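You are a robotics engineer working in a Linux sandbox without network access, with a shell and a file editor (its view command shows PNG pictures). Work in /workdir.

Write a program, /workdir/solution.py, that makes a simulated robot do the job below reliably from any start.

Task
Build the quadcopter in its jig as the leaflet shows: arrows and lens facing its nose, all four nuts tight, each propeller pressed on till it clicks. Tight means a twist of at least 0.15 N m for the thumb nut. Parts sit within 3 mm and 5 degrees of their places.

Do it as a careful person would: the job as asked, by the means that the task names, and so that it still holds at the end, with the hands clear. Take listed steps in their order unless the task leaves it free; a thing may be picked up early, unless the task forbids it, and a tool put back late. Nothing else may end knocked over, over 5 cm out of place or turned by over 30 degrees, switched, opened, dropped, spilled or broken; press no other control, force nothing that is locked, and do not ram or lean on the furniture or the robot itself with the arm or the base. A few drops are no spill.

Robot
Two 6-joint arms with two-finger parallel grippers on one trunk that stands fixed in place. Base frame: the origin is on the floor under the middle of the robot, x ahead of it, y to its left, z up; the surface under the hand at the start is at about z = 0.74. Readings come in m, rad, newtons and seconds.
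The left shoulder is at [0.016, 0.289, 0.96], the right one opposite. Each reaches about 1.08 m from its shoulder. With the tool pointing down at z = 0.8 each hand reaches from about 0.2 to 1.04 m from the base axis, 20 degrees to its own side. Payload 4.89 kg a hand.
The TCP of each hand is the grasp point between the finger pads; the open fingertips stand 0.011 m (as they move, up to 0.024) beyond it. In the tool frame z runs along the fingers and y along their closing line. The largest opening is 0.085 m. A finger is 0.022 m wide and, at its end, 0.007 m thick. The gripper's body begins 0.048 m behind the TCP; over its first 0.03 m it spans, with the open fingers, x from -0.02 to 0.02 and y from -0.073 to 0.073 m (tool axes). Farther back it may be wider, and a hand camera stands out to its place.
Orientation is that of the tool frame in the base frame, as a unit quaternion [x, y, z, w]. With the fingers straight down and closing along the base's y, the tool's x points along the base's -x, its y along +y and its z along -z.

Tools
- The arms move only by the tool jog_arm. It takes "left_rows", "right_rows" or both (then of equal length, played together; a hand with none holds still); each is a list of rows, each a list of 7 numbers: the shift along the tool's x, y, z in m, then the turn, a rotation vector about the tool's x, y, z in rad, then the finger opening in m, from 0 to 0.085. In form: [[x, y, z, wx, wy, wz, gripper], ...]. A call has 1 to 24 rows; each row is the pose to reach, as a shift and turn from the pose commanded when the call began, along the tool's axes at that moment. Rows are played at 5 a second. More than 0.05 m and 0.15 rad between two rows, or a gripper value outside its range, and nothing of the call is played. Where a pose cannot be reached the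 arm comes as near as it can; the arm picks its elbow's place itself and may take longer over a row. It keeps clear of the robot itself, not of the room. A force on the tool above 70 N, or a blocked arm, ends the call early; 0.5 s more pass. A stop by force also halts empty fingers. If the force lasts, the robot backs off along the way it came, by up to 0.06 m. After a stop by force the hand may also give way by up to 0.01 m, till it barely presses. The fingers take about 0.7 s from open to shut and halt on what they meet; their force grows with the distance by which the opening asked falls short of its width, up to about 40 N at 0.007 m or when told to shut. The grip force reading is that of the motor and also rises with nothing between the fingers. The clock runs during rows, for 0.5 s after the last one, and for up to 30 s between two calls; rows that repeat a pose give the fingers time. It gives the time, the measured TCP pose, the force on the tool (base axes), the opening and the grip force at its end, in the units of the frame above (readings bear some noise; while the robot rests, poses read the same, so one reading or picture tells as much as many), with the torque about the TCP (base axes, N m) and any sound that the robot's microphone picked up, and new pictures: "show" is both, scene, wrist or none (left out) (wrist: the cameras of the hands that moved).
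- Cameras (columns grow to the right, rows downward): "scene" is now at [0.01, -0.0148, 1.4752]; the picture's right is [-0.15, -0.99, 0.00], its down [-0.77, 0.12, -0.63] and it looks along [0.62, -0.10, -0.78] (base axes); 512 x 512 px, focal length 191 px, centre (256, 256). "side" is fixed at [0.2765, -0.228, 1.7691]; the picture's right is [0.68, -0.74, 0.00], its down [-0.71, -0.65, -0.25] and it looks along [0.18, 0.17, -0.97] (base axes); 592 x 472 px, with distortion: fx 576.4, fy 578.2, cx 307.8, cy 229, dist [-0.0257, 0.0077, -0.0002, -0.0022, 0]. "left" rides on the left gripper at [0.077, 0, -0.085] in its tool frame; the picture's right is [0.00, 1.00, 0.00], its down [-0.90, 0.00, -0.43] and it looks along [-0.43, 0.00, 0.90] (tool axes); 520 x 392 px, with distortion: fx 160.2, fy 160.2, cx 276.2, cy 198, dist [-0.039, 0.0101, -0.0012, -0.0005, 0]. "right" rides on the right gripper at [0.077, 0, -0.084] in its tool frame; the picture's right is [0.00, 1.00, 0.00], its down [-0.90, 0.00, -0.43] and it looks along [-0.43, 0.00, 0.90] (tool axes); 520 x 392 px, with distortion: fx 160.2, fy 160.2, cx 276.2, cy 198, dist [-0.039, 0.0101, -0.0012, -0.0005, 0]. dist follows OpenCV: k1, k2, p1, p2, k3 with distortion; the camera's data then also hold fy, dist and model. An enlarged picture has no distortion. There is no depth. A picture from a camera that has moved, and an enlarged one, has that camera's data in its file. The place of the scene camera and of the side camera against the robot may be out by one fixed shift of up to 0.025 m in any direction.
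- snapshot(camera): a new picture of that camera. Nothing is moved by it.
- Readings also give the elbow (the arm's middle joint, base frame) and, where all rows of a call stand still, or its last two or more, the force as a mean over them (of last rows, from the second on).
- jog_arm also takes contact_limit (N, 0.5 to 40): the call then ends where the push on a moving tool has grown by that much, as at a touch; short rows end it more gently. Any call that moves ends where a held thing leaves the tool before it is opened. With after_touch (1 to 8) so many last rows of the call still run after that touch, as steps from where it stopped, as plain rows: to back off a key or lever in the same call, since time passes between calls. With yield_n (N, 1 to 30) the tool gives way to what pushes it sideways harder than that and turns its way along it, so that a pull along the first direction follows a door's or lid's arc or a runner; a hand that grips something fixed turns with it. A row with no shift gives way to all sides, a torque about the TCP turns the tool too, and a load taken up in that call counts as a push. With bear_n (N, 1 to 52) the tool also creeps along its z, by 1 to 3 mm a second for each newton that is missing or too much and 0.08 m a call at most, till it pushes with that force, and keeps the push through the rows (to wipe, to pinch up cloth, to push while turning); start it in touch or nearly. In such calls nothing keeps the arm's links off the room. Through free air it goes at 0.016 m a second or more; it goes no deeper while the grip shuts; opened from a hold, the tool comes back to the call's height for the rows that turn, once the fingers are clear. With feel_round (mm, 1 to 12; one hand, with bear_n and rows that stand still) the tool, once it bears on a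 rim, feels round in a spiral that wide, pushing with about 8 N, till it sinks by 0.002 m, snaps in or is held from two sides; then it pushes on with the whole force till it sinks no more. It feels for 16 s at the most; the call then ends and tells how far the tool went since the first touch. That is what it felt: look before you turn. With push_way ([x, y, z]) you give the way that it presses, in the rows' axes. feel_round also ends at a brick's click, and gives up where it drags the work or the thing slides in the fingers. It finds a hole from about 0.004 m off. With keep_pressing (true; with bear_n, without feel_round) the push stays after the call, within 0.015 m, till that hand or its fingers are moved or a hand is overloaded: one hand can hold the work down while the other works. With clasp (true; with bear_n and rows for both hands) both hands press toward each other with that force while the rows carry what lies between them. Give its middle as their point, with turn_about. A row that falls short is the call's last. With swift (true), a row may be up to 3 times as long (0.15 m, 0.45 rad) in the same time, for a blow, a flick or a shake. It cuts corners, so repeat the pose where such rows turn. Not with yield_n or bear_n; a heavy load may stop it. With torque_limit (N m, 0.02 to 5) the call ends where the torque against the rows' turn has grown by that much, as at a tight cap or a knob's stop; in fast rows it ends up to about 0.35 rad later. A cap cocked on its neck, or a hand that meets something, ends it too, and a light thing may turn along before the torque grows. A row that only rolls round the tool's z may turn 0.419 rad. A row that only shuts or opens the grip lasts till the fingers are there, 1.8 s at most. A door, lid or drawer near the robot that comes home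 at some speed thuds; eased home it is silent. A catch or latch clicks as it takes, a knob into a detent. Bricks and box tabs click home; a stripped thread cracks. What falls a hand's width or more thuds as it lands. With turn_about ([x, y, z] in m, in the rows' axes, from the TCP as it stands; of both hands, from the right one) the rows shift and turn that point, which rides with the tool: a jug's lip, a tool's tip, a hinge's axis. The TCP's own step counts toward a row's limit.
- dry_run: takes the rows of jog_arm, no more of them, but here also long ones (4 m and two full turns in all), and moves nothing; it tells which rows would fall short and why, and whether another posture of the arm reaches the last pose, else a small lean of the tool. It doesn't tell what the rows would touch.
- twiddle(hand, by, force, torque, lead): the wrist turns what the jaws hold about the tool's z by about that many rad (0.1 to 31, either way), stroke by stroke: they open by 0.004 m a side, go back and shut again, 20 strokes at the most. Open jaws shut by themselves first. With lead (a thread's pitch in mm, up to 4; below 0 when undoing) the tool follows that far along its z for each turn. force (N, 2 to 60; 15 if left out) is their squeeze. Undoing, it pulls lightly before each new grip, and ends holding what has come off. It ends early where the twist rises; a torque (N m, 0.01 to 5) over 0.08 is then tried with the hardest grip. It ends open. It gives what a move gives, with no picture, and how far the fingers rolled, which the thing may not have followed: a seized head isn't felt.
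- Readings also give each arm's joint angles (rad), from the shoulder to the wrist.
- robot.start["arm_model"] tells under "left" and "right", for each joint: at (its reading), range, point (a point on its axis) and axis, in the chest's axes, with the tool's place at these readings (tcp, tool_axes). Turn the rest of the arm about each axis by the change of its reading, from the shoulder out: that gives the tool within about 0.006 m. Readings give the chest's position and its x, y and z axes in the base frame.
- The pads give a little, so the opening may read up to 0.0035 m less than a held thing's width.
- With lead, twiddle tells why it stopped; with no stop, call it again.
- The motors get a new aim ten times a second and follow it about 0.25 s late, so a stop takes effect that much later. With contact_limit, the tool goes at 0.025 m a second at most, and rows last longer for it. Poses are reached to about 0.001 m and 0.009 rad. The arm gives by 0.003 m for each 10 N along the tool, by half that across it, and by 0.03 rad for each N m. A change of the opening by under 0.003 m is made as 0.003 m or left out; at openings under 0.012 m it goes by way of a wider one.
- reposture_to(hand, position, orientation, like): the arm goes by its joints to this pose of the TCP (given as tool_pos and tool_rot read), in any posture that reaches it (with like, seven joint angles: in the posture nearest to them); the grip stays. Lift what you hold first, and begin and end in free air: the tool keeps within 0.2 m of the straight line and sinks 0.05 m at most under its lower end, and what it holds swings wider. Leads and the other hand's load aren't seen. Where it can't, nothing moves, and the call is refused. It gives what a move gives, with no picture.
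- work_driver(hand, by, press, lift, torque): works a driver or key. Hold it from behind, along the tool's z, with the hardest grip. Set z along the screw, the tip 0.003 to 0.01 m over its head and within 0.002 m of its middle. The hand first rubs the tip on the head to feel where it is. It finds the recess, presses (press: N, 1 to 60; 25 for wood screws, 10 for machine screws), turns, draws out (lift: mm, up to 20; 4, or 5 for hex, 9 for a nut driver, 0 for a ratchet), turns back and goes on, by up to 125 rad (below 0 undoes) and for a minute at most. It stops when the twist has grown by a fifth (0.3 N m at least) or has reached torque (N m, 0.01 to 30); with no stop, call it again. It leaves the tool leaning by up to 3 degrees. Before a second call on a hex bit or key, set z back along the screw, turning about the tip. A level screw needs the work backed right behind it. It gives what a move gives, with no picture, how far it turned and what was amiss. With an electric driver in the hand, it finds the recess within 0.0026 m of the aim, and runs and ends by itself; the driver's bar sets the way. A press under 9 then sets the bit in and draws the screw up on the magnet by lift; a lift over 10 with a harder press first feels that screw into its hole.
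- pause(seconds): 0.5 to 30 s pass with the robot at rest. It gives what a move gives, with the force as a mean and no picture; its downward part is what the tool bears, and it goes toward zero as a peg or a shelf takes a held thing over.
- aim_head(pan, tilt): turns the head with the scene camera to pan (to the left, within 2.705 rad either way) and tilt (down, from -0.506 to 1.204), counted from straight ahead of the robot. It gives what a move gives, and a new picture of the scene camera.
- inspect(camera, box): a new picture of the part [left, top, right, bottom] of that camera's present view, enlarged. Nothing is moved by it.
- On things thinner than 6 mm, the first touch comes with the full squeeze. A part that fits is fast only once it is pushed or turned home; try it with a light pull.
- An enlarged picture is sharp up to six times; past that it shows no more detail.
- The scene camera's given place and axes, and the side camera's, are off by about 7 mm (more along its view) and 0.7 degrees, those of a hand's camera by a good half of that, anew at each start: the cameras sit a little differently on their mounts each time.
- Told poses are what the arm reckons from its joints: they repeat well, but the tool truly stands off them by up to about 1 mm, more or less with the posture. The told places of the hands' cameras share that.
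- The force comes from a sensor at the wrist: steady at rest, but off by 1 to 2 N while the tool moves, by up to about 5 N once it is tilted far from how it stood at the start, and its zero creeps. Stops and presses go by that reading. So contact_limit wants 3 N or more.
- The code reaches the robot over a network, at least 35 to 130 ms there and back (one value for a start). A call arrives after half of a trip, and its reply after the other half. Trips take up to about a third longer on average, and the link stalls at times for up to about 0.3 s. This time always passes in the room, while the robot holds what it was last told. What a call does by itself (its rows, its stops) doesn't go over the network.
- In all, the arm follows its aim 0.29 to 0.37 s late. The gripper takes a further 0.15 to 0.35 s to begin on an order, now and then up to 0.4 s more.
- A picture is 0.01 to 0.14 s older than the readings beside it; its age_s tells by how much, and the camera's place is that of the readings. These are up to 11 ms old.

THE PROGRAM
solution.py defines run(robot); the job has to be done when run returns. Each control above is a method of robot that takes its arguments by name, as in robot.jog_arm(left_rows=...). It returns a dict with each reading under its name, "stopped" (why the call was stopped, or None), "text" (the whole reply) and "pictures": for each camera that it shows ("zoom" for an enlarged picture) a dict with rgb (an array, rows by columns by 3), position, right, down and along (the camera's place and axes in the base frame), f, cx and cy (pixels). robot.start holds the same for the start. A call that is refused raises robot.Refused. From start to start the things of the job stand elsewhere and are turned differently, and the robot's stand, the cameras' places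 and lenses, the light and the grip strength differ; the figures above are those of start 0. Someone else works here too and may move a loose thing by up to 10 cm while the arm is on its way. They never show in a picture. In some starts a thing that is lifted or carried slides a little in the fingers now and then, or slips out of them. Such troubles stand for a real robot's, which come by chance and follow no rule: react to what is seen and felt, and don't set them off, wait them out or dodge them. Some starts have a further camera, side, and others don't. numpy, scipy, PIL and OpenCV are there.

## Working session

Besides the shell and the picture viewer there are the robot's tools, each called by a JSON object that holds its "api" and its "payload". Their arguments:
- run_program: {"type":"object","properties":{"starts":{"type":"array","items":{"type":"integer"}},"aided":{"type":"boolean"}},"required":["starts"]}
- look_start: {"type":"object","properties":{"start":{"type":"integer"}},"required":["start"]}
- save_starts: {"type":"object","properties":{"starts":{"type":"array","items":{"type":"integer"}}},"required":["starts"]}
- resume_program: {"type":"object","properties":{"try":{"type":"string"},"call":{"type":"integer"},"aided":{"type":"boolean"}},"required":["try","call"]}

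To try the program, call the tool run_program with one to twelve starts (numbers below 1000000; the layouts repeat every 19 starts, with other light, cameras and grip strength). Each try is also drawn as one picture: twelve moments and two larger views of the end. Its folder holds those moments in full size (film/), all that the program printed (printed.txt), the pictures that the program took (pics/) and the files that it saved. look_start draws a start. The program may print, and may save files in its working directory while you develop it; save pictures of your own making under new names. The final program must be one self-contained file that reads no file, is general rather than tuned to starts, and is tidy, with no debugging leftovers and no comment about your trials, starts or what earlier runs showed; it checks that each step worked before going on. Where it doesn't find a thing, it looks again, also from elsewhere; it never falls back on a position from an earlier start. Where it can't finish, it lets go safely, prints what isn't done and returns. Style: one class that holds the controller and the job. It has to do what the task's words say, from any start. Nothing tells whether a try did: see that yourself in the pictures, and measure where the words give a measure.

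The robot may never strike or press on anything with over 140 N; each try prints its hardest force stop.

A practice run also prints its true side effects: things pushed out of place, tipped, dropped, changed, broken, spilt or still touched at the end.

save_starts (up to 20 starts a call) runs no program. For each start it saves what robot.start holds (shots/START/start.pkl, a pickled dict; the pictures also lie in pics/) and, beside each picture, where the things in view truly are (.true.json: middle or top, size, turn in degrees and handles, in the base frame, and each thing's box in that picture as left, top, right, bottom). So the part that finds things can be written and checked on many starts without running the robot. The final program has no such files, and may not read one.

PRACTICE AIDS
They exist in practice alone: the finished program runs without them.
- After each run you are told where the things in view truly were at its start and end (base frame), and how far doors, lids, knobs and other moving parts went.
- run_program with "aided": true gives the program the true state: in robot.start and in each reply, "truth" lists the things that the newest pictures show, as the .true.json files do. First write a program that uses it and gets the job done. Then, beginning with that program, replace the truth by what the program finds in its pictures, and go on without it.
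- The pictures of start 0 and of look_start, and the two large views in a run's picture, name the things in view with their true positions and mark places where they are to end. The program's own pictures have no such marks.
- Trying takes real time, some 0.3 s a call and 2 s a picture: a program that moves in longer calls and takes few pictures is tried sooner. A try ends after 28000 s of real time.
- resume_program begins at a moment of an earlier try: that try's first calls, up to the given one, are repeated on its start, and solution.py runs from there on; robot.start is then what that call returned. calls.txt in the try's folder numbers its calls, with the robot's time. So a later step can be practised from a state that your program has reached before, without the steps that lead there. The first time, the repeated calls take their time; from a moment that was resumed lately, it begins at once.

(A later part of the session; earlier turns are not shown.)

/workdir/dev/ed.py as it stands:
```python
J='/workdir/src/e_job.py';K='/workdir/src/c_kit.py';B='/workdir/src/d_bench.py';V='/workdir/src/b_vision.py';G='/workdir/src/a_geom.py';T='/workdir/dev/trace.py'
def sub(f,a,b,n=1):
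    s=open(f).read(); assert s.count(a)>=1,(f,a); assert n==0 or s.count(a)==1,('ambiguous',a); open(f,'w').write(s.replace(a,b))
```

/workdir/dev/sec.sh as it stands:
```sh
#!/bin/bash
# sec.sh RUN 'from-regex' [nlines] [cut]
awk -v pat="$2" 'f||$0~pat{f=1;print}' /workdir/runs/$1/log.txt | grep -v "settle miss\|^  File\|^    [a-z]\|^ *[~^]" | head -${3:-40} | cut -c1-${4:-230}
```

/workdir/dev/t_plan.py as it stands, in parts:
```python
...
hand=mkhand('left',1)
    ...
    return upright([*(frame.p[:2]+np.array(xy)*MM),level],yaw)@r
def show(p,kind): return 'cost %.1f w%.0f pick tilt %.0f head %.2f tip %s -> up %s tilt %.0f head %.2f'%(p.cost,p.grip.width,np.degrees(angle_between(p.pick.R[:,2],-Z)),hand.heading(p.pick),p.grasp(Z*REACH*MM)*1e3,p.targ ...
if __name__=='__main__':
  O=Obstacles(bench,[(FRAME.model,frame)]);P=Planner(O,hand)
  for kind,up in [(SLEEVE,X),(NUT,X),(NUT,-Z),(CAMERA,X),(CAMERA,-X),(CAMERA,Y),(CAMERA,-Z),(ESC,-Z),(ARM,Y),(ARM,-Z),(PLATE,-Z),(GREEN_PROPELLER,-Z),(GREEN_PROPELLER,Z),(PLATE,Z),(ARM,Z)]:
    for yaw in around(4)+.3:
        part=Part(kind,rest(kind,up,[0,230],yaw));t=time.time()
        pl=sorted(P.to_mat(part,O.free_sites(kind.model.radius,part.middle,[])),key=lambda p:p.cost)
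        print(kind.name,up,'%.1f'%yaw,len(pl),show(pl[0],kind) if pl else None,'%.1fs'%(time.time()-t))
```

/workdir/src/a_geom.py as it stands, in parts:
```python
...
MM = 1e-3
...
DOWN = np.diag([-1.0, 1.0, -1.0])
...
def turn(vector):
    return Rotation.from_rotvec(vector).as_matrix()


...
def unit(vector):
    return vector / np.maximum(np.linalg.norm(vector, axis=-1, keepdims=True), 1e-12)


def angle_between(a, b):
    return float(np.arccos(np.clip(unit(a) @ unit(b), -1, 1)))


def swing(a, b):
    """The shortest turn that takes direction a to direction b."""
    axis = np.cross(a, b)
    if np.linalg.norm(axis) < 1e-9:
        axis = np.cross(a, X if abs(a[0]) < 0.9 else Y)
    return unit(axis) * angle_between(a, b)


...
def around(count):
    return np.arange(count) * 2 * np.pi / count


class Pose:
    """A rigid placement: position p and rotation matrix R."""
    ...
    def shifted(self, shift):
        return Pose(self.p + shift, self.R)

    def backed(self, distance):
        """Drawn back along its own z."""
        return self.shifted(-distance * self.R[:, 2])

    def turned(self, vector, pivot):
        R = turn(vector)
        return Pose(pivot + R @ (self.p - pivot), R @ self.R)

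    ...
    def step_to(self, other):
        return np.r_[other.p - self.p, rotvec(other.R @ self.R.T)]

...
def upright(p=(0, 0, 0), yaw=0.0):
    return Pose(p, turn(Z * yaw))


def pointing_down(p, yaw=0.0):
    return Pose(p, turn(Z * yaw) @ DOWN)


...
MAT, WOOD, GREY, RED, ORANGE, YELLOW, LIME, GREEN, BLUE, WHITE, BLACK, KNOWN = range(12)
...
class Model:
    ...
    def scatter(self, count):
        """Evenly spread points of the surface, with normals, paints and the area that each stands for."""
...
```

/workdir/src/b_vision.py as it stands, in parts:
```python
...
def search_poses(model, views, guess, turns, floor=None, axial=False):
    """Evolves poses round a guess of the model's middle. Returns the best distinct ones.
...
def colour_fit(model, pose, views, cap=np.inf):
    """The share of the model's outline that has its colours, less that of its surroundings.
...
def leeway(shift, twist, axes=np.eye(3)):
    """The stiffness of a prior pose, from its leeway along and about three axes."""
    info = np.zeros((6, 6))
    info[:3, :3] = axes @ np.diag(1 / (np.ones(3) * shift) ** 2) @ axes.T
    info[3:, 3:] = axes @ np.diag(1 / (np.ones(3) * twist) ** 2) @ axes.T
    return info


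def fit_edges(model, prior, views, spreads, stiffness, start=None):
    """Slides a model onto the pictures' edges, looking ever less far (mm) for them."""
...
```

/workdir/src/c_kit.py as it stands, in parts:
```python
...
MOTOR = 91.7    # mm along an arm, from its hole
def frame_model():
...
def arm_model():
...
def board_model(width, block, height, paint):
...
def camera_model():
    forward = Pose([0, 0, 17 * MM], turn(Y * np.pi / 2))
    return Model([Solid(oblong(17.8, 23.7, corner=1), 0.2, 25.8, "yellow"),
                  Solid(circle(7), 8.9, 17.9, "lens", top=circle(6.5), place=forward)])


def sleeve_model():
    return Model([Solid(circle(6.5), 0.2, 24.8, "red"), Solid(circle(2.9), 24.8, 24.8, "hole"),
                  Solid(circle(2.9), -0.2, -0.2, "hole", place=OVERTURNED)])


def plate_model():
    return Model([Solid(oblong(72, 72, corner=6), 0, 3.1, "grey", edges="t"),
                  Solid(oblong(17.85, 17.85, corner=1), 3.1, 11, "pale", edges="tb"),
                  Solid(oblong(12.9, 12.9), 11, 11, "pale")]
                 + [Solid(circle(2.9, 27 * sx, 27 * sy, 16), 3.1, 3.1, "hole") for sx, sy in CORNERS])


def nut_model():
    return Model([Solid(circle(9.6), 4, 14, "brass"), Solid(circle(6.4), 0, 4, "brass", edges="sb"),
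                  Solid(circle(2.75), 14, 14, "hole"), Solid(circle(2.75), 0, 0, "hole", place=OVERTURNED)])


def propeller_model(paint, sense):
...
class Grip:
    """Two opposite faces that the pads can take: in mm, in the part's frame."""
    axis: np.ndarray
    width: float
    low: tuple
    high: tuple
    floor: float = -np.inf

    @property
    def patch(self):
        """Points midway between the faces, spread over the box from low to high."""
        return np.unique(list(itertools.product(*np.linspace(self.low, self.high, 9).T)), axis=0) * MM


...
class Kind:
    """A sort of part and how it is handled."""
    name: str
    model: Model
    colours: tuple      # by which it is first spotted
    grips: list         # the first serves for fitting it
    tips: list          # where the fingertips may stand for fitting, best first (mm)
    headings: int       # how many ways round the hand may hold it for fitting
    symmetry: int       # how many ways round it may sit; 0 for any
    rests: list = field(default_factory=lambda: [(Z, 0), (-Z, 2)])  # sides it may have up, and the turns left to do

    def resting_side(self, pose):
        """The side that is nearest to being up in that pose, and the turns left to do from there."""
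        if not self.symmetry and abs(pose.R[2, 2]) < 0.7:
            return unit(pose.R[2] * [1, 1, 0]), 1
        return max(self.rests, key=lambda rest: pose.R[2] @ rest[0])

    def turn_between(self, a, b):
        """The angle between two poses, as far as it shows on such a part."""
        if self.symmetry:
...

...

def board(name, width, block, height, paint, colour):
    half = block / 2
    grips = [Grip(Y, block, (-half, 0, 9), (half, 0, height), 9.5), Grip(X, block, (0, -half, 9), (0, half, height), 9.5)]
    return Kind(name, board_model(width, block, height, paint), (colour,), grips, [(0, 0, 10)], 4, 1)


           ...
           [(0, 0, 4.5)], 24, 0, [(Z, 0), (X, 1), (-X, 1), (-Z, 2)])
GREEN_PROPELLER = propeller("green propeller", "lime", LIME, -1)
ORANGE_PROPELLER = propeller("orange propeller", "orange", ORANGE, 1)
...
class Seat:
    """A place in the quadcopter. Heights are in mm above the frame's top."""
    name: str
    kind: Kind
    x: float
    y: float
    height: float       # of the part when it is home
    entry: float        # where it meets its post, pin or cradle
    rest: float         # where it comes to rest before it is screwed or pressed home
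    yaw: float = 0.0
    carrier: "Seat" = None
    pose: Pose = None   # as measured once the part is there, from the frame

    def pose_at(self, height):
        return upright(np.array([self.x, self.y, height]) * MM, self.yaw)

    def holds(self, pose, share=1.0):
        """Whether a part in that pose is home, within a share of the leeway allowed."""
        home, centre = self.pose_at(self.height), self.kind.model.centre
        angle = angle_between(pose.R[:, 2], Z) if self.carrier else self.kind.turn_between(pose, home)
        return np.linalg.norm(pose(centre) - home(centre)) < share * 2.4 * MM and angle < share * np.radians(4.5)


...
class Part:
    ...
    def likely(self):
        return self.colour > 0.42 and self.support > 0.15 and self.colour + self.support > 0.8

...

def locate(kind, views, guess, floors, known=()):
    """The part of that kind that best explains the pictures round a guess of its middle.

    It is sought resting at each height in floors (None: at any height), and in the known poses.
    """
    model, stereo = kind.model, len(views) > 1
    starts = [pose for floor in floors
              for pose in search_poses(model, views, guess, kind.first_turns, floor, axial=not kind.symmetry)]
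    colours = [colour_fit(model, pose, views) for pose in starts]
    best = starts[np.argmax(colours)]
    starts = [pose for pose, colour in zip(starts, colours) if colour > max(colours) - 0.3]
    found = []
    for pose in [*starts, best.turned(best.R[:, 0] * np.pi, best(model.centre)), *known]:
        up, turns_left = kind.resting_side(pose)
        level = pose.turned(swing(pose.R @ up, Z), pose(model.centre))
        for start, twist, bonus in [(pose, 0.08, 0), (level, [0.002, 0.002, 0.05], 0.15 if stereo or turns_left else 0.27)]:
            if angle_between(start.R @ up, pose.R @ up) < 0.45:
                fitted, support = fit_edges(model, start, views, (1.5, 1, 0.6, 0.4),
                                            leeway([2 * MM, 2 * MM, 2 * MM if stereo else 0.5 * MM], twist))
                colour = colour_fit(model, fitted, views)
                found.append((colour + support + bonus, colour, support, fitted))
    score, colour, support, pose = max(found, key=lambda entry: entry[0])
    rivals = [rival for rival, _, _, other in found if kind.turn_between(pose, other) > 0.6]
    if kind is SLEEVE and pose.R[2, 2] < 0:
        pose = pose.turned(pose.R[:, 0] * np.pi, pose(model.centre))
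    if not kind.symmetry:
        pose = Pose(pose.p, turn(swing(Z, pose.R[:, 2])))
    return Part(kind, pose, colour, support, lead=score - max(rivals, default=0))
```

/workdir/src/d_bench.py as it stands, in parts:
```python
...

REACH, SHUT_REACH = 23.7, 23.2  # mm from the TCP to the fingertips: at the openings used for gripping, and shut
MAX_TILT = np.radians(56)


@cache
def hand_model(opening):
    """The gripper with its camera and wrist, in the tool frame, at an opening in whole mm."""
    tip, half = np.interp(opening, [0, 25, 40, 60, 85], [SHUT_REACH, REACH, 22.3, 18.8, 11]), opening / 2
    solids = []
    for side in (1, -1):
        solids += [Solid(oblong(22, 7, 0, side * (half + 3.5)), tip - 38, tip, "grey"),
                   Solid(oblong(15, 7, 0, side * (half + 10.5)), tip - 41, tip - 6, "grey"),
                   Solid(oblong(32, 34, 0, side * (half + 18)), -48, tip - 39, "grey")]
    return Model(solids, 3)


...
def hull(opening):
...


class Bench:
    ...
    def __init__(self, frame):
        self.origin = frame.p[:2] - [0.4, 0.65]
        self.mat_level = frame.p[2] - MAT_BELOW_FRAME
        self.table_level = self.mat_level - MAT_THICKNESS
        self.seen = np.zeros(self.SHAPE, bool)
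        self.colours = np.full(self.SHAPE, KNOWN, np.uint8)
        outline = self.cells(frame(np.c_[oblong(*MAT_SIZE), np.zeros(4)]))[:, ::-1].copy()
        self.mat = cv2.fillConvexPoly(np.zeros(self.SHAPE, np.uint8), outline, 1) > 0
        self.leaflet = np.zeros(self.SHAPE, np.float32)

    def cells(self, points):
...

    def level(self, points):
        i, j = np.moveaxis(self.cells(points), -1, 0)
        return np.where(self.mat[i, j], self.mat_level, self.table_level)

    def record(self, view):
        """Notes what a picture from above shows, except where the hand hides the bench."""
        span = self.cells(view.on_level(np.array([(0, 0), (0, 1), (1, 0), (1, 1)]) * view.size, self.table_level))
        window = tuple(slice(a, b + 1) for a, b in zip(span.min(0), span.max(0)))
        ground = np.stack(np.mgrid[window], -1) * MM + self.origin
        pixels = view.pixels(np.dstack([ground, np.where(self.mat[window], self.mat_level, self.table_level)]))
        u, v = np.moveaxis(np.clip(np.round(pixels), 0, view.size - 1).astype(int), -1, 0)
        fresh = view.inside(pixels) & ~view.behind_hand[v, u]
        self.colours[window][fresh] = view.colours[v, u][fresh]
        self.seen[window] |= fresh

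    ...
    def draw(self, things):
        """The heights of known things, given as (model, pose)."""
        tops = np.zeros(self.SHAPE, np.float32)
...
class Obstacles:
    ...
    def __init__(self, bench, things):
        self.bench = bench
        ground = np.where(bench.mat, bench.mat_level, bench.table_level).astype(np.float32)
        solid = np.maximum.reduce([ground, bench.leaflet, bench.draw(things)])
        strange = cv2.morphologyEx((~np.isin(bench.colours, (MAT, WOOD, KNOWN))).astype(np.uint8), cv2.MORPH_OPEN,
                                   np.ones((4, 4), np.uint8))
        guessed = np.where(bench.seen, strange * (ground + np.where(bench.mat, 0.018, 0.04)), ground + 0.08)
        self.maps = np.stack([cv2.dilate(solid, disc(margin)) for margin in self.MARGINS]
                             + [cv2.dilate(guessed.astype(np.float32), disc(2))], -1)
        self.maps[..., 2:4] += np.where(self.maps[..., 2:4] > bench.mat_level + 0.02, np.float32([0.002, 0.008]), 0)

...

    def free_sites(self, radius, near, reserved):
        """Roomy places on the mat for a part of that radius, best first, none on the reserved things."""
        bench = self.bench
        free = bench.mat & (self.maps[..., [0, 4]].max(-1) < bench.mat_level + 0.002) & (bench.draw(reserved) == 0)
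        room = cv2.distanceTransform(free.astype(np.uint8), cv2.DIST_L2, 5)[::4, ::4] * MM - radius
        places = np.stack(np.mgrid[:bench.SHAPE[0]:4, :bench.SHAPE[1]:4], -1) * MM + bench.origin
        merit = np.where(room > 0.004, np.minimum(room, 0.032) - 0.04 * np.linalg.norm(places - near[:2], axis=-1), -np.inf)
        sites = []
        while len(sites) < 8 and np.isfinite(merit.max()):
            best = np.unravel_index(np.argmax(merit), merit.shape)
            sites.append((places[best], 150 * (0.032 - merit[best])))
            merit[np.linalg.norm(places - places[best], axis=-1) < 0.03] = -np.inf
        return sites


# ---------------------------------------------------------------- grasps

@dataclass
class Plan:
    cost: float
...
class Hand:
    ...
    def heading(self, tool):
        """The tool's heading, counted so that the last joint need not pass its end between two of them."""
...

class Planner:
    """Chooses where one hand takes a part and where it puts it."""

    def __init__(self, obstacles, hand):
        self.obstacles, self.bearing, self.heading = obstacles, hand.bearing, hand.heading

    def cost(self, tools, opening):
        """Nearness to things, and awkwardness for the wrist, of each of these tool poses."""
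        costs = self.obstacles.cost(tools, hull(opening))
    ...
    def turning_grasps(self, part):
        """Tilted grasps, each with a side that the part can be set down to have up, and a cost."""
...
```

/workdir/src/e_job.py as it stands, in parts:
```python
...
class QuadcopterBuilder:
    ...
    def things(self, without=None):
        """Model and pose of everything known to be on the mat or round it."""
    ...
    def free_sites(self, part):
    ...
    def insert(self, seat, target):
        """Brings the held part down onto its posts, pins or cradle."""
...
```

View /workdir/view/m.png

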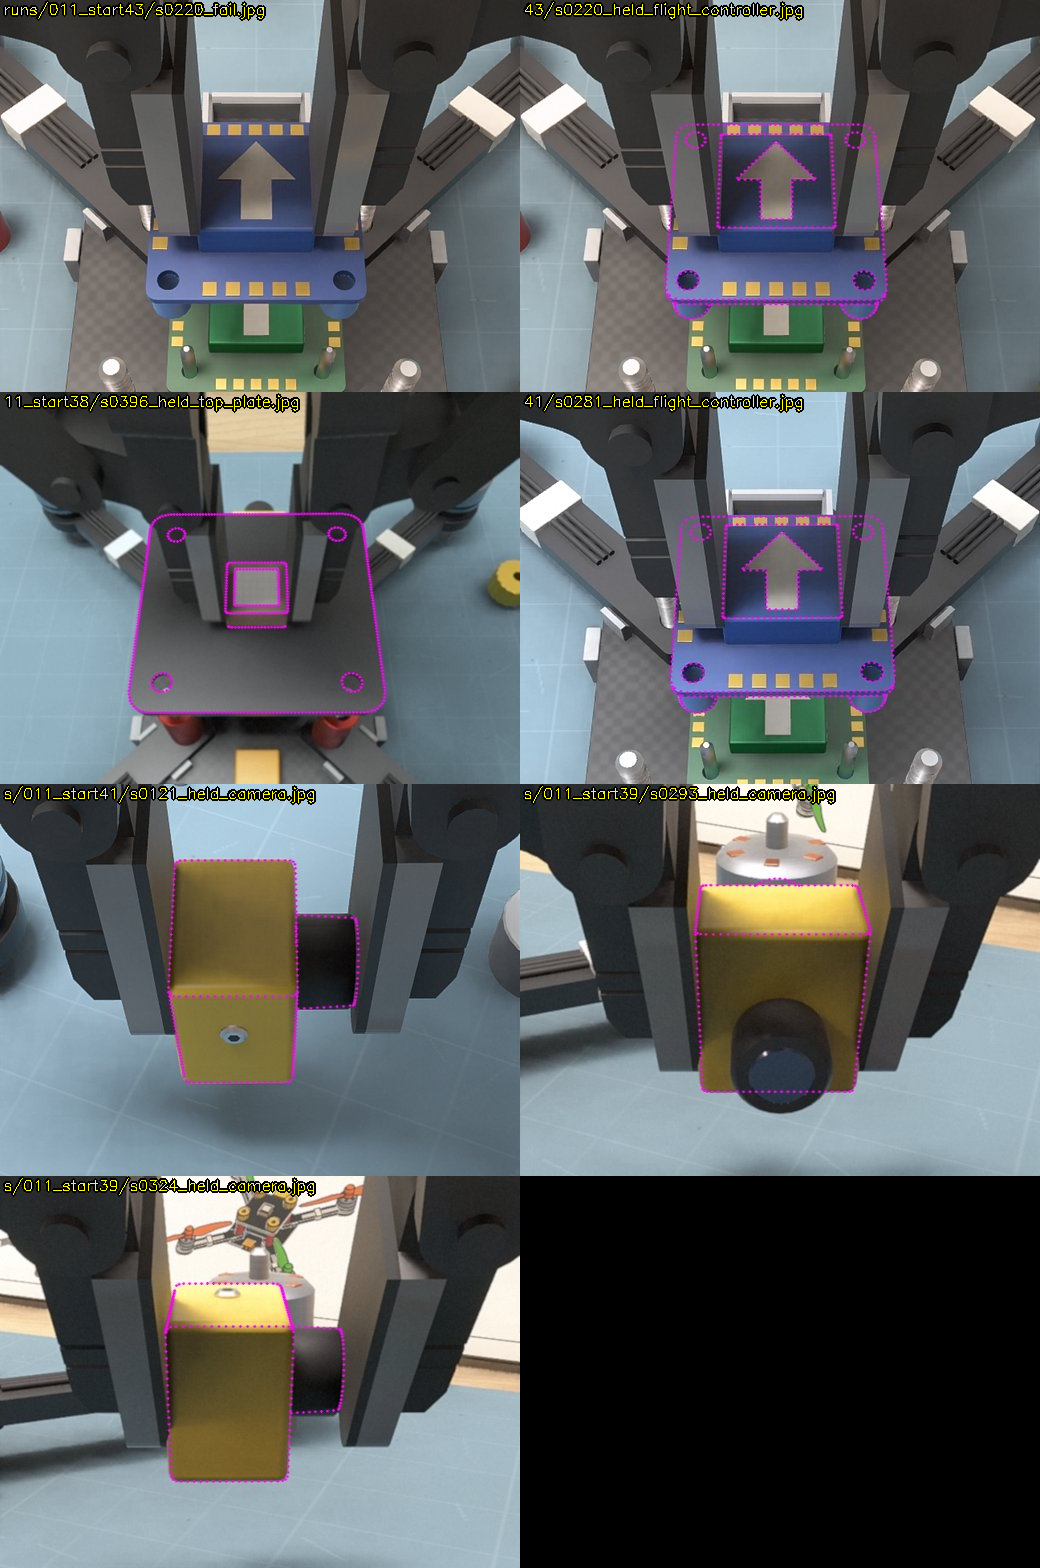

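```bash
cd /workdir
python - <<'P'
import sys;sys.path.insert(0,'dev')
from ed import *
# ---- kit
sub(K,'''    high: tuple
    floor: float = -np.inf
''','''    high: tuple
''')
sub(K,'''    rests: list = field(default_factory=lambda: [(Z, 0), (-Z, 2)])  # sides it may have up, and the turns left to do
''','''    rests: list         # the sides that it may have up, each with the turns left to do from there
    guises: list = ()   # moves after which it looks much the same
    slack: float = 0.0  # the tilt from which it falls upright when it is let go
''')
s=open(K).read()
i=s.index('def board(name');j=s.index('GREEN_PROPELLER = ')
s=s[:i]+'''def turns_about(height, *vectors):
    return [Pose().turned(vector, Z * height * MM) for vector in vectors]


def square_grips(width, z0, z1):
    half = width / 2
    return [Grip(Y, width, (-half, 0, z0), (half, 0, z1)), Grip(X, width, (0, -half, z0), (0, half, z1))]


def board(name, width, block, height, paint, colour):
    return Kind(name, board_model(width, block, height, paint), (colour,),
                square_grips(block, 9, height) + square_grips(width, 7.9, 7.9), [(0, 0, 9.5), (0, 0, 11)], 4, 1,
                FLAT, turns_about(0, *np.outer(around(4)[1:], Z)), 1.36)


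def propeller(name, paint, colour, sense):
    return Kind(name, propeller_model(paint, sense), (colour,),
                [Grip(Y, 15, (0, 0, 0), (0, 0, 12)), Grip(Z, 16, (-4, -4, 8), (4, 4, 8))], [(0, 0, 1.5)], 2, 2,
                FLAT, turns_about(3.3, X * np.pi), 1.3)


FLAT = [(Z, 0), (-Z, 2)]
FRAME = Kind("frame", frame_model(), (GREY, WHITE, BLACK), [], [], 0, 1, FLAT[:1])
ARM = Kind("motor arm", arm_model(), (GREY, WHITE, BLACK),
           [Grip(Y, 16, (37, 0, 0), (59, 0, 6)), Grip(X, 28, (MOTOR, 0, 11.5), (MOTOR, 0, 23.5))],
           [(48, 0, -5), (48, 0, -1), (48, 0, 1.2), (26, 0, 1.2)], 2, 1, FLAT + [(Y, 1), (-Y, 1)], slack=0.6)
ESC = board("speed controller", 41, 22, 15, "green", GREEN)
CONTROLLER = board("flight controller", 38, 20, 17, "blue", BLUE)
CAMERA = Kind("camera", camera_model(), (YELLOW,),
              [Grip(Y, 24, (-8, 0, 1), (8, 0, 25)), Grip(X, 27, (4.5, -5, 12), (4.5, 5, 22)),
               Grip(Z, 26, (-8, -11, 13), (8, 11, 13))],
              [(0, 0, 12)], 2, 1, FLAT + [(X, 1), (-X, 1), (Y, 1), (-Y, 1)],
              [a @ b for a in turns_about(13, 0 * Z, Z * np.pi) for b in turns_about(13, *np.outer(around(4), X))][1:])
SLEEVE = Kind("sleeve", sleeve_model(), (RED,), [Grip(Y, 13, (0, 0, 1), (0, 0, 24))],
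              [(0, 0, 14), (0, 0, 17)], 24, 0, [(Z, 0), (-Z, 0), (X, 1), (-X, 1)])
PLATE = Kind("top plate", plate_model(), (GREY, WHITE, BLACK), square_grips(18, 3.5, 11) + square_grips(72, 1.5, 1.5),
             [(0, 0, 3.9), (0, 0, 5.5)], 4, 4, FLAT, slack=1.36)
NUT = Kind("thumb nut", nut_model(), (YELLOW, WHITE), [Grip(Y, 19.4, (0, 0, 4.5), (0, 0, 13.5))],
           [(0, 0, 4)], 24, 0, FLAT + [(X, 1), (-X, 1)], turns_about(9, X * np.pi))
'''+s[j:]
i=s.index('def locate(')
s=s[:i]+'''def locate(kind, views, guess, floors, known=()):
    """The part of that kind that best explains the pictures round a guess of its middle.

    It is sought resting at each height in floors (None: at any height), and in the known poses.
    """
    model, stereo, found = kind.model, len(views) > 1, []

    def refine(starts):
        colours = [colour_fit(model, pose, views) for pose in starts]
        least = max(colours + [colour for _, colour, _, _ in found]) - 0.35
        for pose in (pose for pose, colour in zip(starts, colours) if colour > least):
            up, turns_left = kind.resting_side(pose)
            level = pose.turned(swing(pose.R @ up, Z), pose(model.centre))
            for start, twist, bonus in [(pose, 0.08, 0), (level, [0.002, 0.002, 0.05], 0.15 if stereo or turns_left else 0.27)]:
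                if angle_between(start.R @ up, pose.R @ up) < 0.45:
                    fitted, support = fit_edges(model, start, views, (1.5, 1, 0.6, 0.4),
                                                leeway([2 * MM, 2 * MM, 2 * MM if stereo else 0.5 * MM], twist))
                    colour = colour_fit(model, fitted, views)
                    found.append((colour + support + bonus, colour, support, fitted))
        return max(found, key=lambda entry: entry[0])

    pose = refine([*known, *(pose for floor in floors for pose in
                             search_poses(model, views, guess, kind.first_turns, floor, axial=not kind.symmetry))])[3]
    score, colour, support, pose = refine([pose @ guise for guise in kind.guises])
    rivals = [rival for rival, _, _, other in found if kind.turn_between(pose, other) > 0.6]
    if kind is SLEEVE and pose.R[2, 2] < 0:
        pose = pose.turned(pose.R[:, 0] * np.pi, pose(model.centre))
    if not kind.symmetry:
        pose = Pose(pose.p, turn(swing(Z, pose.R[:, 2])))
    return Part(kind, pose, colour, support, lead=score - max(rivals, default=0))
'''
open(K,'w').write(s)
sub(K,'''    pose: Pose = None   # as measured once the part is there, from the frame
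''','''    fast: bool = False  # whether its nut has come tight, or its propeller has clicked
    pose: Pose = None   # as measured once the part is there, from the frame
''')
sub(K,'''    def holds(self, pose, share=1.0):''','''    def carries(self, pose):
        """Whether a nut or propeller in that pose is on its post or shaft."""
        x, y, height = pose.p / MM
        return np.hypot(x - self.x, y - self.y) < 3 and self.height - 4 < height < self.entry - 1 and pose.R[2, 2] > 0.98

    def holds(self, pose, share=1.0):''')
sub(K,"return self.colour > 0.42 and self.support > 0.15 and self.colour + self.support > 0.8","return bool(self.colour > 0.42 and self.support > 0.15 and self.colour + self.support > 0.8)")

# ---- bench
sub(B,'''@cache
def hand_model(opening):
    """The gripper with its camera and wrist, in the tool frame, at an opening in whole mm."""
    tip, half = np.interp(opening, [0, 25, 40, 60, 85], [SHUT_REACH, REACH, 22.3, 18.8, 11]), opening / 2
''','''def reach(opening):
    """How far the fingertips stand beyond the TCP at an opening, both in mm."""
    return np.interp(opening, [0, 12, 25, 40, 60, 85], [23.2, 23.7, 23.7, 22.3, 18.8, 11])


@cache
def hand_model(opening):
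    """The fingers in the tool frame, at an opening in whole mm."""
    tip, half = reach(opening), opening / 2
''')
sub(B,'''REACH, SHUT_REACH = 23.7, 23.2  # mm from the TCP to the fingertips: at the openings used for gripping, and shut
MAX_TILT = np.radians(56)
''','''MAX_TILT = np.radians(56)
''')
s=open(B).read()
i=s.index('    def free_sites(self, radius');j=s.index('# ---------------------------------------------------------------- grasps')
s=s[:i]+'''    def free_sites(self, radius, near, reserved):
        """Roomy places for a part of that radius with their costs, best first, none on the reserved things."""
        bench = self.bench
        free = (self.maps[..., [0, 4]].max(-1) < bench.ground + 0.002) & (bench.draw(reserved) == 0)
        room = cv2.distanceTransform(free.astype(np.uint8), cv2.DIST_L2, 5)[::4, ::4] * MM - min(radius, 0.03)
        places = np.dstack([np.stack(np.mgrid[:bench.SHAPE[0]:4, :bench.SHAPE[1]:4], -1) * MM + bench.origin,
                            bench.ground[::4, ::4]])
        off_mat = cv2.distanceTransform((~bench.mat).astype(np.uint8), cv2.DIST_L2, 5)[::4, ::4] * MM
        merit = np.minimum(room, 0.032) - 0.04 * np.linalg.norm(places - near, axis=-1) - 0.2 * off_mat
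        merit[(room < 0.004) | (off_mat > 0.12)] = -np.inf
        sites = []
        while len(sites) < 12 and np.isfinite(merit.max()):
            best = np.unravel_index(np.argmax(merit), merit.shape)
            sites.append((places[best], 150 * (0.032 - merit[best])))
            merit[np.linalg.norm(places - places[best], axis=-1) < 0.04] = -np.inf
        return sites


'''+s[j:]
i=s.index('class Planner:')
s=s[:i]+'''def turning_grasps(part):
    """Tilted grasps of a part as it lies, each with a cost and a side that it can then be set down to have up."""
    kind, spins = part.kind, [0.0]
    if not kind.symmetry:
        up = part.pose.R[2]
        spins = around(12)[:6] if abs(up[2]) > 0.99 else [np.arctan2(up[1], up[0])]
    across, deep = np.meshgrid(np.arange(-12, 12.5) * MM, np.arange(-4, 18, 0.5) * MM, indexing="ij")
    for spin, grip in itertools.product(spins, kind.grips):
        spun, middle = upright(yaw=spin), grip.patch.mean(0)
        sky = (part.pose @ spun).R[2]
        if abs(sky @ grip.axis) > 0.75:
            continue
        corners, points = kind.model.corners - middle, kind.model.scatter(600)[0] - middle
        beyond = np.abs(points @ grip.axis) / MM - grip.width / 2
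        fingers = hand_model(round(grip.width + 9)).corners - Z * reach(grip.width) * MM
        down = unit(-sky + (sky @ grip.axis) * grip.axis)
        for along in (turn(grip.axis * pitch) @ down for pitch in np.radians(np.arange(-55, 56, 5))):
            R = np.stack([np.cross(grip.axis, along), grip.axis, along], 1)
            tips = across[..., None] * R[:, 0] + deep[..., None] * along
            x, _, z = ((grip.patch - middle) @ R).T
            cover = np.mean((np.abs(x - across[..., None]) < 10.5 * MM) & (z < deep[..., None] - 0.5 * MM), -1)
            x, _, z = (points @ R).T
            in_the_way = z + np.where((beyond > 0.5) & (beyond < 19), -MM, 0.055)
            deepest = np.where(np.abs(x - across[:, :1]) < np.where(beyond > 0.5, 0.013, 0.024), in_the_way, 1).min(1)

            def room(up, tips=tips, fingers=fingers @ R.T, corners=corners):
                return (tips @ up + (fingers @ up).min() - (corners @ up).min()) / MM

            usable = (cover > min(0.3, 0.6 * cover.max())) & (deep < deepest[:, None]) & (room(sky) > 0.9)
            for (up, turns_left), limit in itertools.product(kind.rests, np.radians([55, 50, 40])):
                askew = max(0, angle_between(along, -up) - limit)
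                if askew > (not turns_left) * kind.slack + 1e-6 or (askew < 1e-6 and limit < 0.9):
                    continue
                up = turn(unit(swing(up, -along)) * askew) @ up
                drop = np.maximum(0, 1.2 - room(up))
                costs = np.where(usable & (drop < 4 + 10 * kind.slack),
                                 6 * (1 - np.minimum(cover, 0.9)) + 1.2 * drop + 20 * np.hypot(across, deep), np.inf)
                for k in {np.argmin(costs), np.argmin(costs - np.minimum(room(sky), 5))} if np.isfinite(costs.min()) else ():
                    cost = costs.flat[k] + 20 * turns_left + 12 * askew + 2 * angle_between(along, -up) ** 2
                    for yaw in around(2):
                        grasp = spun @ Pose(middle + tips.reshape(-1, 3)[k], R) @ upright(-Z * reach(grip.width) * MM, yaw)
                        yield cost, grip, grasp, spun.R @ up, drop.flat[k] * MM


class Planner:
    """Chooses where one hand takes a part and where it puts it."""

    def __init__(self, obstacles, hand):
        self.obstacles, self.bearing, self.heading = obstacles, hand.bearing, hand.heading

    def cost(self, tools, opening):
        """Nearness to things, and awkwardness for the arm, of each of these tool poses."""
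        costs = self.obstacles.cost(tools, hull(opening))
        for k in np.flatnonzero(costs < 100):
            tool = tools[k]
            bearing, tilt = self.bearing(tool.p), angle_between(tool.R[:, 2], -Z)
            roll = abs(self.heading(tool) - bearing)
            cramped = max(0, 0.24 - tool.backed(0.25).p[0])
            costs[k] += 0.15 * roll ** 2 + 2 * tilt ** 2 + 60 * cramped + 100 * (roll > 2.95 - 0.3 * tilt or tilt > MAX_TILT)
        return costs

    def openings(self, grip):
        return [((grip.width + 9) * MM, 0.0), ((grip.width + 5) * MM, 2.0)]

    def to_seat(self, part, target):
        """Ways to take the part straight to its seat."""
        kind, plans = part.kind, []
        grip = kind.grips[0]
        for rank, tip in enumerate(kind.tips):
            grasps = [pointing_down((np.array(tip) + Z * reach(grip.width)) * MM, yaw) for yaw in around(kind.headings)]
            targets = [target @ upright(yaw=yaw) for yaw in around(kind.symmetry or kind.headings)]
            picks = [part.pose @ grasp for grasp in grasps]
            for opening, tightness in self.openings(grip):
                for grasp, pick, pick_cost in zip(grasps, picks, self.cost(picks, opening)):
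                    if pick_cost >= 100:
                        continue
                    places = [target @ grasp for target in targets]
                    costs = self.cost(places, opening) + [0.1 * abs(self.heading(p) - self.heading(pick)) for p in places]
                    if costs.min() < 100:
                        plans.append(Plan(pick_cost + tightness + 1.5 * rank + min(costs.min(), 3), grip, opening, grasp,
                                          pick, targets[np.argmin(costs)], True))
        return plans

    def set_down(self, kind, grasp, opening, up, drop, sites, heading):
        """The cost and the part's pose for the best way to let it go with that side up, so far over a site."""
        resting = Pose(R=turn(swing(up, Z)))
        resting.p = -np.r_[resting(kind.model.centre)[:2], resting(kind.model.corners)[:, 2].min() - drop]
        targets = [upright(site, yaw) @ resting for site, _ in sites for yaw in around(16)]
        tools = [target @ grasp for target in targets]
        costs = self.cost(tools, opening) + self.obstacles.cost([t.shifted(Z * MM) for t in targets], kind.model.points)
        costs += np.repeat([cost for _, cost in sites], 16) + [0.2 * abs(self.heading(tool) - heading) for tool in tools]
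        if abs(up[2]) < 0.1:
            ahead = [Pose(t(kind.model.centre), DOWN).turned(Z * np.arctan2(-t.R[1, 2], -t.R[0, 2]), t(kind.model.centre))
                     @ Pose(R=turn(-Y * 0.85)) @ Pose(-Z * 0.028) for t in targets]
            costs += 2 * np.minimum(self.cost(ahead, opening), 15)
        return (costs.min(), targets[np.argmin(costs)]) if targets else (np.inf, None)

    def to_bench(self, part, sites):
        """Ways to move the part to a free place, as near to upright as one move gets it. A few of each sort."""
        options, picks = list(turning_grasps(part)), []
        for grip in part.kind.grips:
            own = [option for option in options if option[1] is grip]
            for opening, tightness in self.openings(grip):
                costs = self.cost([part.pose @ option[2] for option in own], opening)
                picks += [(cost + extra + tightness, opening, *rest) for (cost, *rest), extra in zip(own, costs) if extra < 100]
        plans, tried = [], []
        for cost, opening, grip, grasp, up, drop in sorted(picks, key=lambda pick: pick[0]):
            pick = part.pose @ grasp
            if len(plans) >= 10 or len(tried) >= 40:
                break
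            if any(up @ other > 0.97 and np.linalg.norm(pick.step_to(like)[3:]) < 0.25 + 0.35 * found - 0.2 * (not found)
                   for other, like, found in tried):
                continue
            extra, target = self.set_down(part.kind, grasp, opening, up, drop, sites, self.heading(pick))
            tried.append((up, pick, extra < 100))
            if extra < 100:
                plans.append(Plan(cost + min(extra, 12) + 4, grip, opening, grasp, pick, target, False))
        return plans
'''
open(B,'w').write(s)
sub(B,'''        self.leaflet = np.zeros(self.SHAPE, np.float32)
''','''        self.ground = np.where(self.mat, self.mat_level, self.table_level).astype(np.float32)
        self.leaflet = np.zeros(self.SHAPE, np.float32)
''')
sub(B,'''        i, j = np.moveaxis(self.cells(points), -1, 0)
        return np.where(self.mat[i, j], self.mat_level, self.table_level)
''','''        return float(self.ground[tuple(self.cells(point))])
''');sub(B,'def level(self, points):','def level(self, point):')
sub(B,"np.where(self.mat[window], self.mat_level, self.table_level)]))","self.ground[window]]))")
sub(B,'''        self.bench = bench
        ground = np.where(bench.mat, bench.mat_level, bench.table_level).astype(np.float32)
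''','''        self.bench, ground = bench, bench.ground
''')
sub('dev/t_plan.py','Z*REACH*MM','Z*reach(p.grip.width)*MM');sub('dev/t_plan.py','P.to_mat','P.to_bench')
sub('dev/t_plan.py',"p.target.R[2].round(0)","(p.target.R[2].round(1),'gap %.1f'%(1e3*(p.target(kind.model.corners)[:,2].min()-bench.level(p.target(kind.model.centre)))))")
sub('dev/t_plan.py',"around(4)+.3","(.3,3.4)")
sub('dev/t_plan.py',"(GREEN_PROPELLER,Z),","(GREEN_PROPELLER,Z),(GREEN_PROPELLER,Y),(ESC,unit(np.array([.96,0,.27]))),")
P
python dev/t_plan.py | sed 's/array//' | cut -c1-190
```

```text
sleeve [1. 0. 0.] 0.3 10 cost 11.2 w13 pick tilt 45 head 0.30 tip [ 2.47  0.   12.85] -> up (([ 0.,  0., -1.]), 'gap 0.0') tilt 45 head 0.00 0.9s
sleeve [1. 0. 0.] 3.4 10 cost 11.2 w13 pick tilt 45 head 0.26 tip [ 2.47  0.   12.15] -> up (([0., 0., 1.]), 'gap 0.0') tilt 45 head 0.00 0.8s
thumb nut [1. 0. 0.] 0.3 10 cost 11.0 w19 pick tilt 35 head 0.30 tip [-2.38  0.    9.78] -> up (([0., 0., 1.]), 'gap 0.3') tilt 55 head 0.00 0.9s
thumb nut [1. 0. 0.] 3.4 10 cost 10.2 w19 pick tilt 55 head 0.26 tip [0.25 0.   7.61] -> up (([0., 0., 1.]), 'gap 0.0') tilt 35 head 0.00 1.0s
thumb nut [-0. -0. -1.] 0.3 10 cost 36.2 w19 pick tilt 45 head -0.22 tip [-1.84 -1.06  5.46] -> up (([0.9, 0.5, 0. ]), 'gap 1.3') tilt 45 head -0.26 1.4s
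thumb nut [-0. -0. -1.] 3.4 10 cost 36.2 w19 pick tilt 45 head -0.27 tip [1.84 1.06 5.46] -> up (([-0.9, -0.5,  0. ]), 'gap 1.3') tilt 45 head -0.26 1.4s
camera [1. 0. 0.] 0.3 10 cost 10.8 w24 pick tilt 45 head 0.30 tip [-0.71  0.    9.46] -> up (([0., 0., 1.]), 'gap 0.0') tilt 45 head 0.00 1.2s
camera [1. 0. 0.] 3.4 10 cost 10.8 w24 pick tilt 45 head 0.26 tip [-0.71  0.    9.46] -> up (([0., 0., 1.]), 'gap 0.0') tilt 45 head 0.00 1.1s
camera [-1. -0. -0.] 0.3 10 cost 9.3 w24 pick tilt 50 head 0.30 tip [6.67 0.   8.16] -> up (([0., 0., 1.]), 'gap 0.0') tilt 40 head 0.00 1.1s
camera [-1. -0. -0.] 3.4 10 cost 9.9 w24 pick tilt 40 head 0.26 tip [8.82 0.   9.51] -> up (([0., 0., 1.]), 'gap 0.0') tilt 50 head -0.00 1.1s
camera [0. 1. 0.] 0.3 10 cost 8.8 w27 pick tilt 45 head -1.27 tip [ 4.5  -3.54 13.46] -> up (([0., 0., 1.]), 'gap 0.0') tilt 45 head -0.79 1.1s
camera [0. 1. 0.] 3.4 10 cost 8.8 w27 pick tilt 45 head -1.31 tip [ 4.5  -3.54 13.46] -> up (([0., 0., 1.]), 'gap 0.0') tilt 45 head -0.79 1.1s
camera [-0. -0. -1.] 0.3 10 cost 32.6 w27 pick tilt 45 head -1.27 tip [ 4.5  -3.18 17.35] -> up (([0., 1., 0.]), 'gap 0.0') tilt 45 head -0.39 1.2s
camera [-0. -0. -1.] 3.4 10 cost 32.5 w24 pick tilt 45 head 0.26 tip [ 7.42  0.   17.6 ] -> up (([-1.,  0.,  0.]), 'gap 0.0') tilt 45 head 0.00 1.1s
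speed controller [-0. -0. -1.] 0.3 10 cost 28.6 w41 pick tilt 55 head 0.30 tip [-1.06  0.    5.93] -> up (([-0.9,  0. ,  0.3]), 'gap 0.0') tilt 55 head -0.00 0.8s
speed controller [-0. -0. -1.] 3.4 10 cost 28.6 w41 pick tilt 55 head 0.26 tip [1.06 0.   5.93] -> up (([0.9, 0. , 0.3]), 'gap 0.0') tilt 55 head -0.00 0.8s
motor arm [0. 1. 0.] 0.3 10 cost 8.8 w28 pick tilt 45 head -1.27 tip [91.7  -5.66 16.09] -> up (([0., 0., 1.]), 'gap 0.0') tilt 45 head -0.79 0.9s
motor arm [0. 1. 0.] 3.4 10 cost 8.8 w28 pick tilt 45 head -1.31 tip [91.7  -5.66 16.09] -> up (([0., 0., 1.]), 'gap 0.0') tilt 45 head -1.18 0.9s
motor arm [-0. -0. -1.] 0.3 6 cost 45.0 w16 pick tilt 0 head 0.30 tip [47.   0.   6.5] -> up (([ 0.,  0., -1.]), 'gap 0.0') tilt 0 head 0.00 0.5s
motor arm [-0. -0. -1.] 3.4 6 cost 44.9 w16 pick tilt 0 head 0.26 tip [47.   0.   6.5] -> up (([ 0.,  0., -1.]), 'gap 0.0') tilt 0 head 0.00 0.5s
top plate [-0. -0. -1.] 0.3 10 cost 28.3 w72 pick tilt 55 head 0.30 tip [0.41 0.   1.79] -> up (([-0.9,  0. ,  0.3]), 'gap 0.0') tilt 55 head -0.00 0.8s
top plate [-0. -0. -1.] 3.4 10 cost 28.3 w72 pick tilt 55 head 0.26 tip [-0.82  0.    2.07] -> up (([0.9, 0. , 0.3]), 'gap 0.0') tilt 55 head 0.00 0.8s
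green propeller [-0. -0. -1.] 0.3 8 cost 25.1 w15 pick tilt 55 head 0.30 tip [5.   0.   5.84] -> up (([-0.9,  0. ,  0.3]), 'gap 0.0') tilt 55 head -0.00 0.6s
green propeller [-0. -0. -1.] 3.4 8 cost 25.0 w15 pick tilt 55 head 0.26 tip [-5.    0.    5.84] -> up (([0.9, 0. , 0.3]), 'gap 0.0') tilt 55 head -0.00 0.6s
green propeller [0. 0. 1.] 0.3 8 cost 5.4 w15 pick tilt 5 head 0.30 tip [10.4   0.    1.89] -> up (([0., 0., 1.]), 'gap 0.3') tilt 5 head 0.00 0.6s
green propeller [0. 0. 1.] 3.4 8 cost 5.4 w15 pick tilt 5 head 0.26 tip [-10.4    0.     1.89] -> up (([0., 0., 1.]), 'gap 0.3') tilt 5 head 0.00 0.6s
green propeller [0. 1. 0.] 0.3 10 cost 16.6 w16 pick tilt 25 head 0.30 tip [-5.53 -2.39  8.  ] -> up (([0.2, 0.5, 0.8]), 'gap 0.0') tilt 55 head 0.35 0.7s
green propeller [0. 1. 0.] 3.4 10 cost 17.4 w16 pick tilt 15 head 0.26 tip [ 1.04 -3.86  8.  ] -> up (([-0.2,  0.7,  0.6]), 'gap 0.0') tilt 40 head 0.26 0.7s
speed controller [0.96 0.   0.27] 0.3 10 cost 10.1 w41 pick tilt 40 head 0.30 tip [-3.62  0.    6.14] -> up (([0., 0., 1.]), 'gap 0.0') tilt 34 head 0.00 0.8s
speed controller [0.96 0.   0.27] 3.4 10 cost 9.3 w41 pick tilt 55 head 0.26 tip [-1.32  0.    4.12] -> up (([0., 0., 1.]), 'gap 0.0') tilt 19 head 0.00 0.8s
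top plate [0. 0. 1.] 0.3 4 cost 5.5 w18 pick tilt 0 head 0.30 tip [0.   0.   4.75] -> up (([0., 0., 1.]), 'gap 0.0') tilt 0 head -0.00 0.5s
top plate [0. 0. 1.] 3.4 4 cost 5.5 w18 pick tilt 0 head 0.26 tip [0.   0.   4.75] -> up (([0., 0., 1.]), 'gap 0.0') tilt 0 head -0.00 0.4s
motor arm [0. 0. 1.] 0.3 10 cost 5.2 w28 pick tilt 0 head -1.27 tip [91.7  0.  10.5] -> up (([0., 0., 1.]), 'gap 0.0') tilt 0 head -0.79 0.8s
motor arm [0. 0. 1.] 3.4 10 cost 5.1 w28 pick tilt 0 head -1.31 tip [91.7  0.  10.5] -> up (([0., 0., 1.]), 'gap 0.0') tilt 0 head -0.79 0.8s
```

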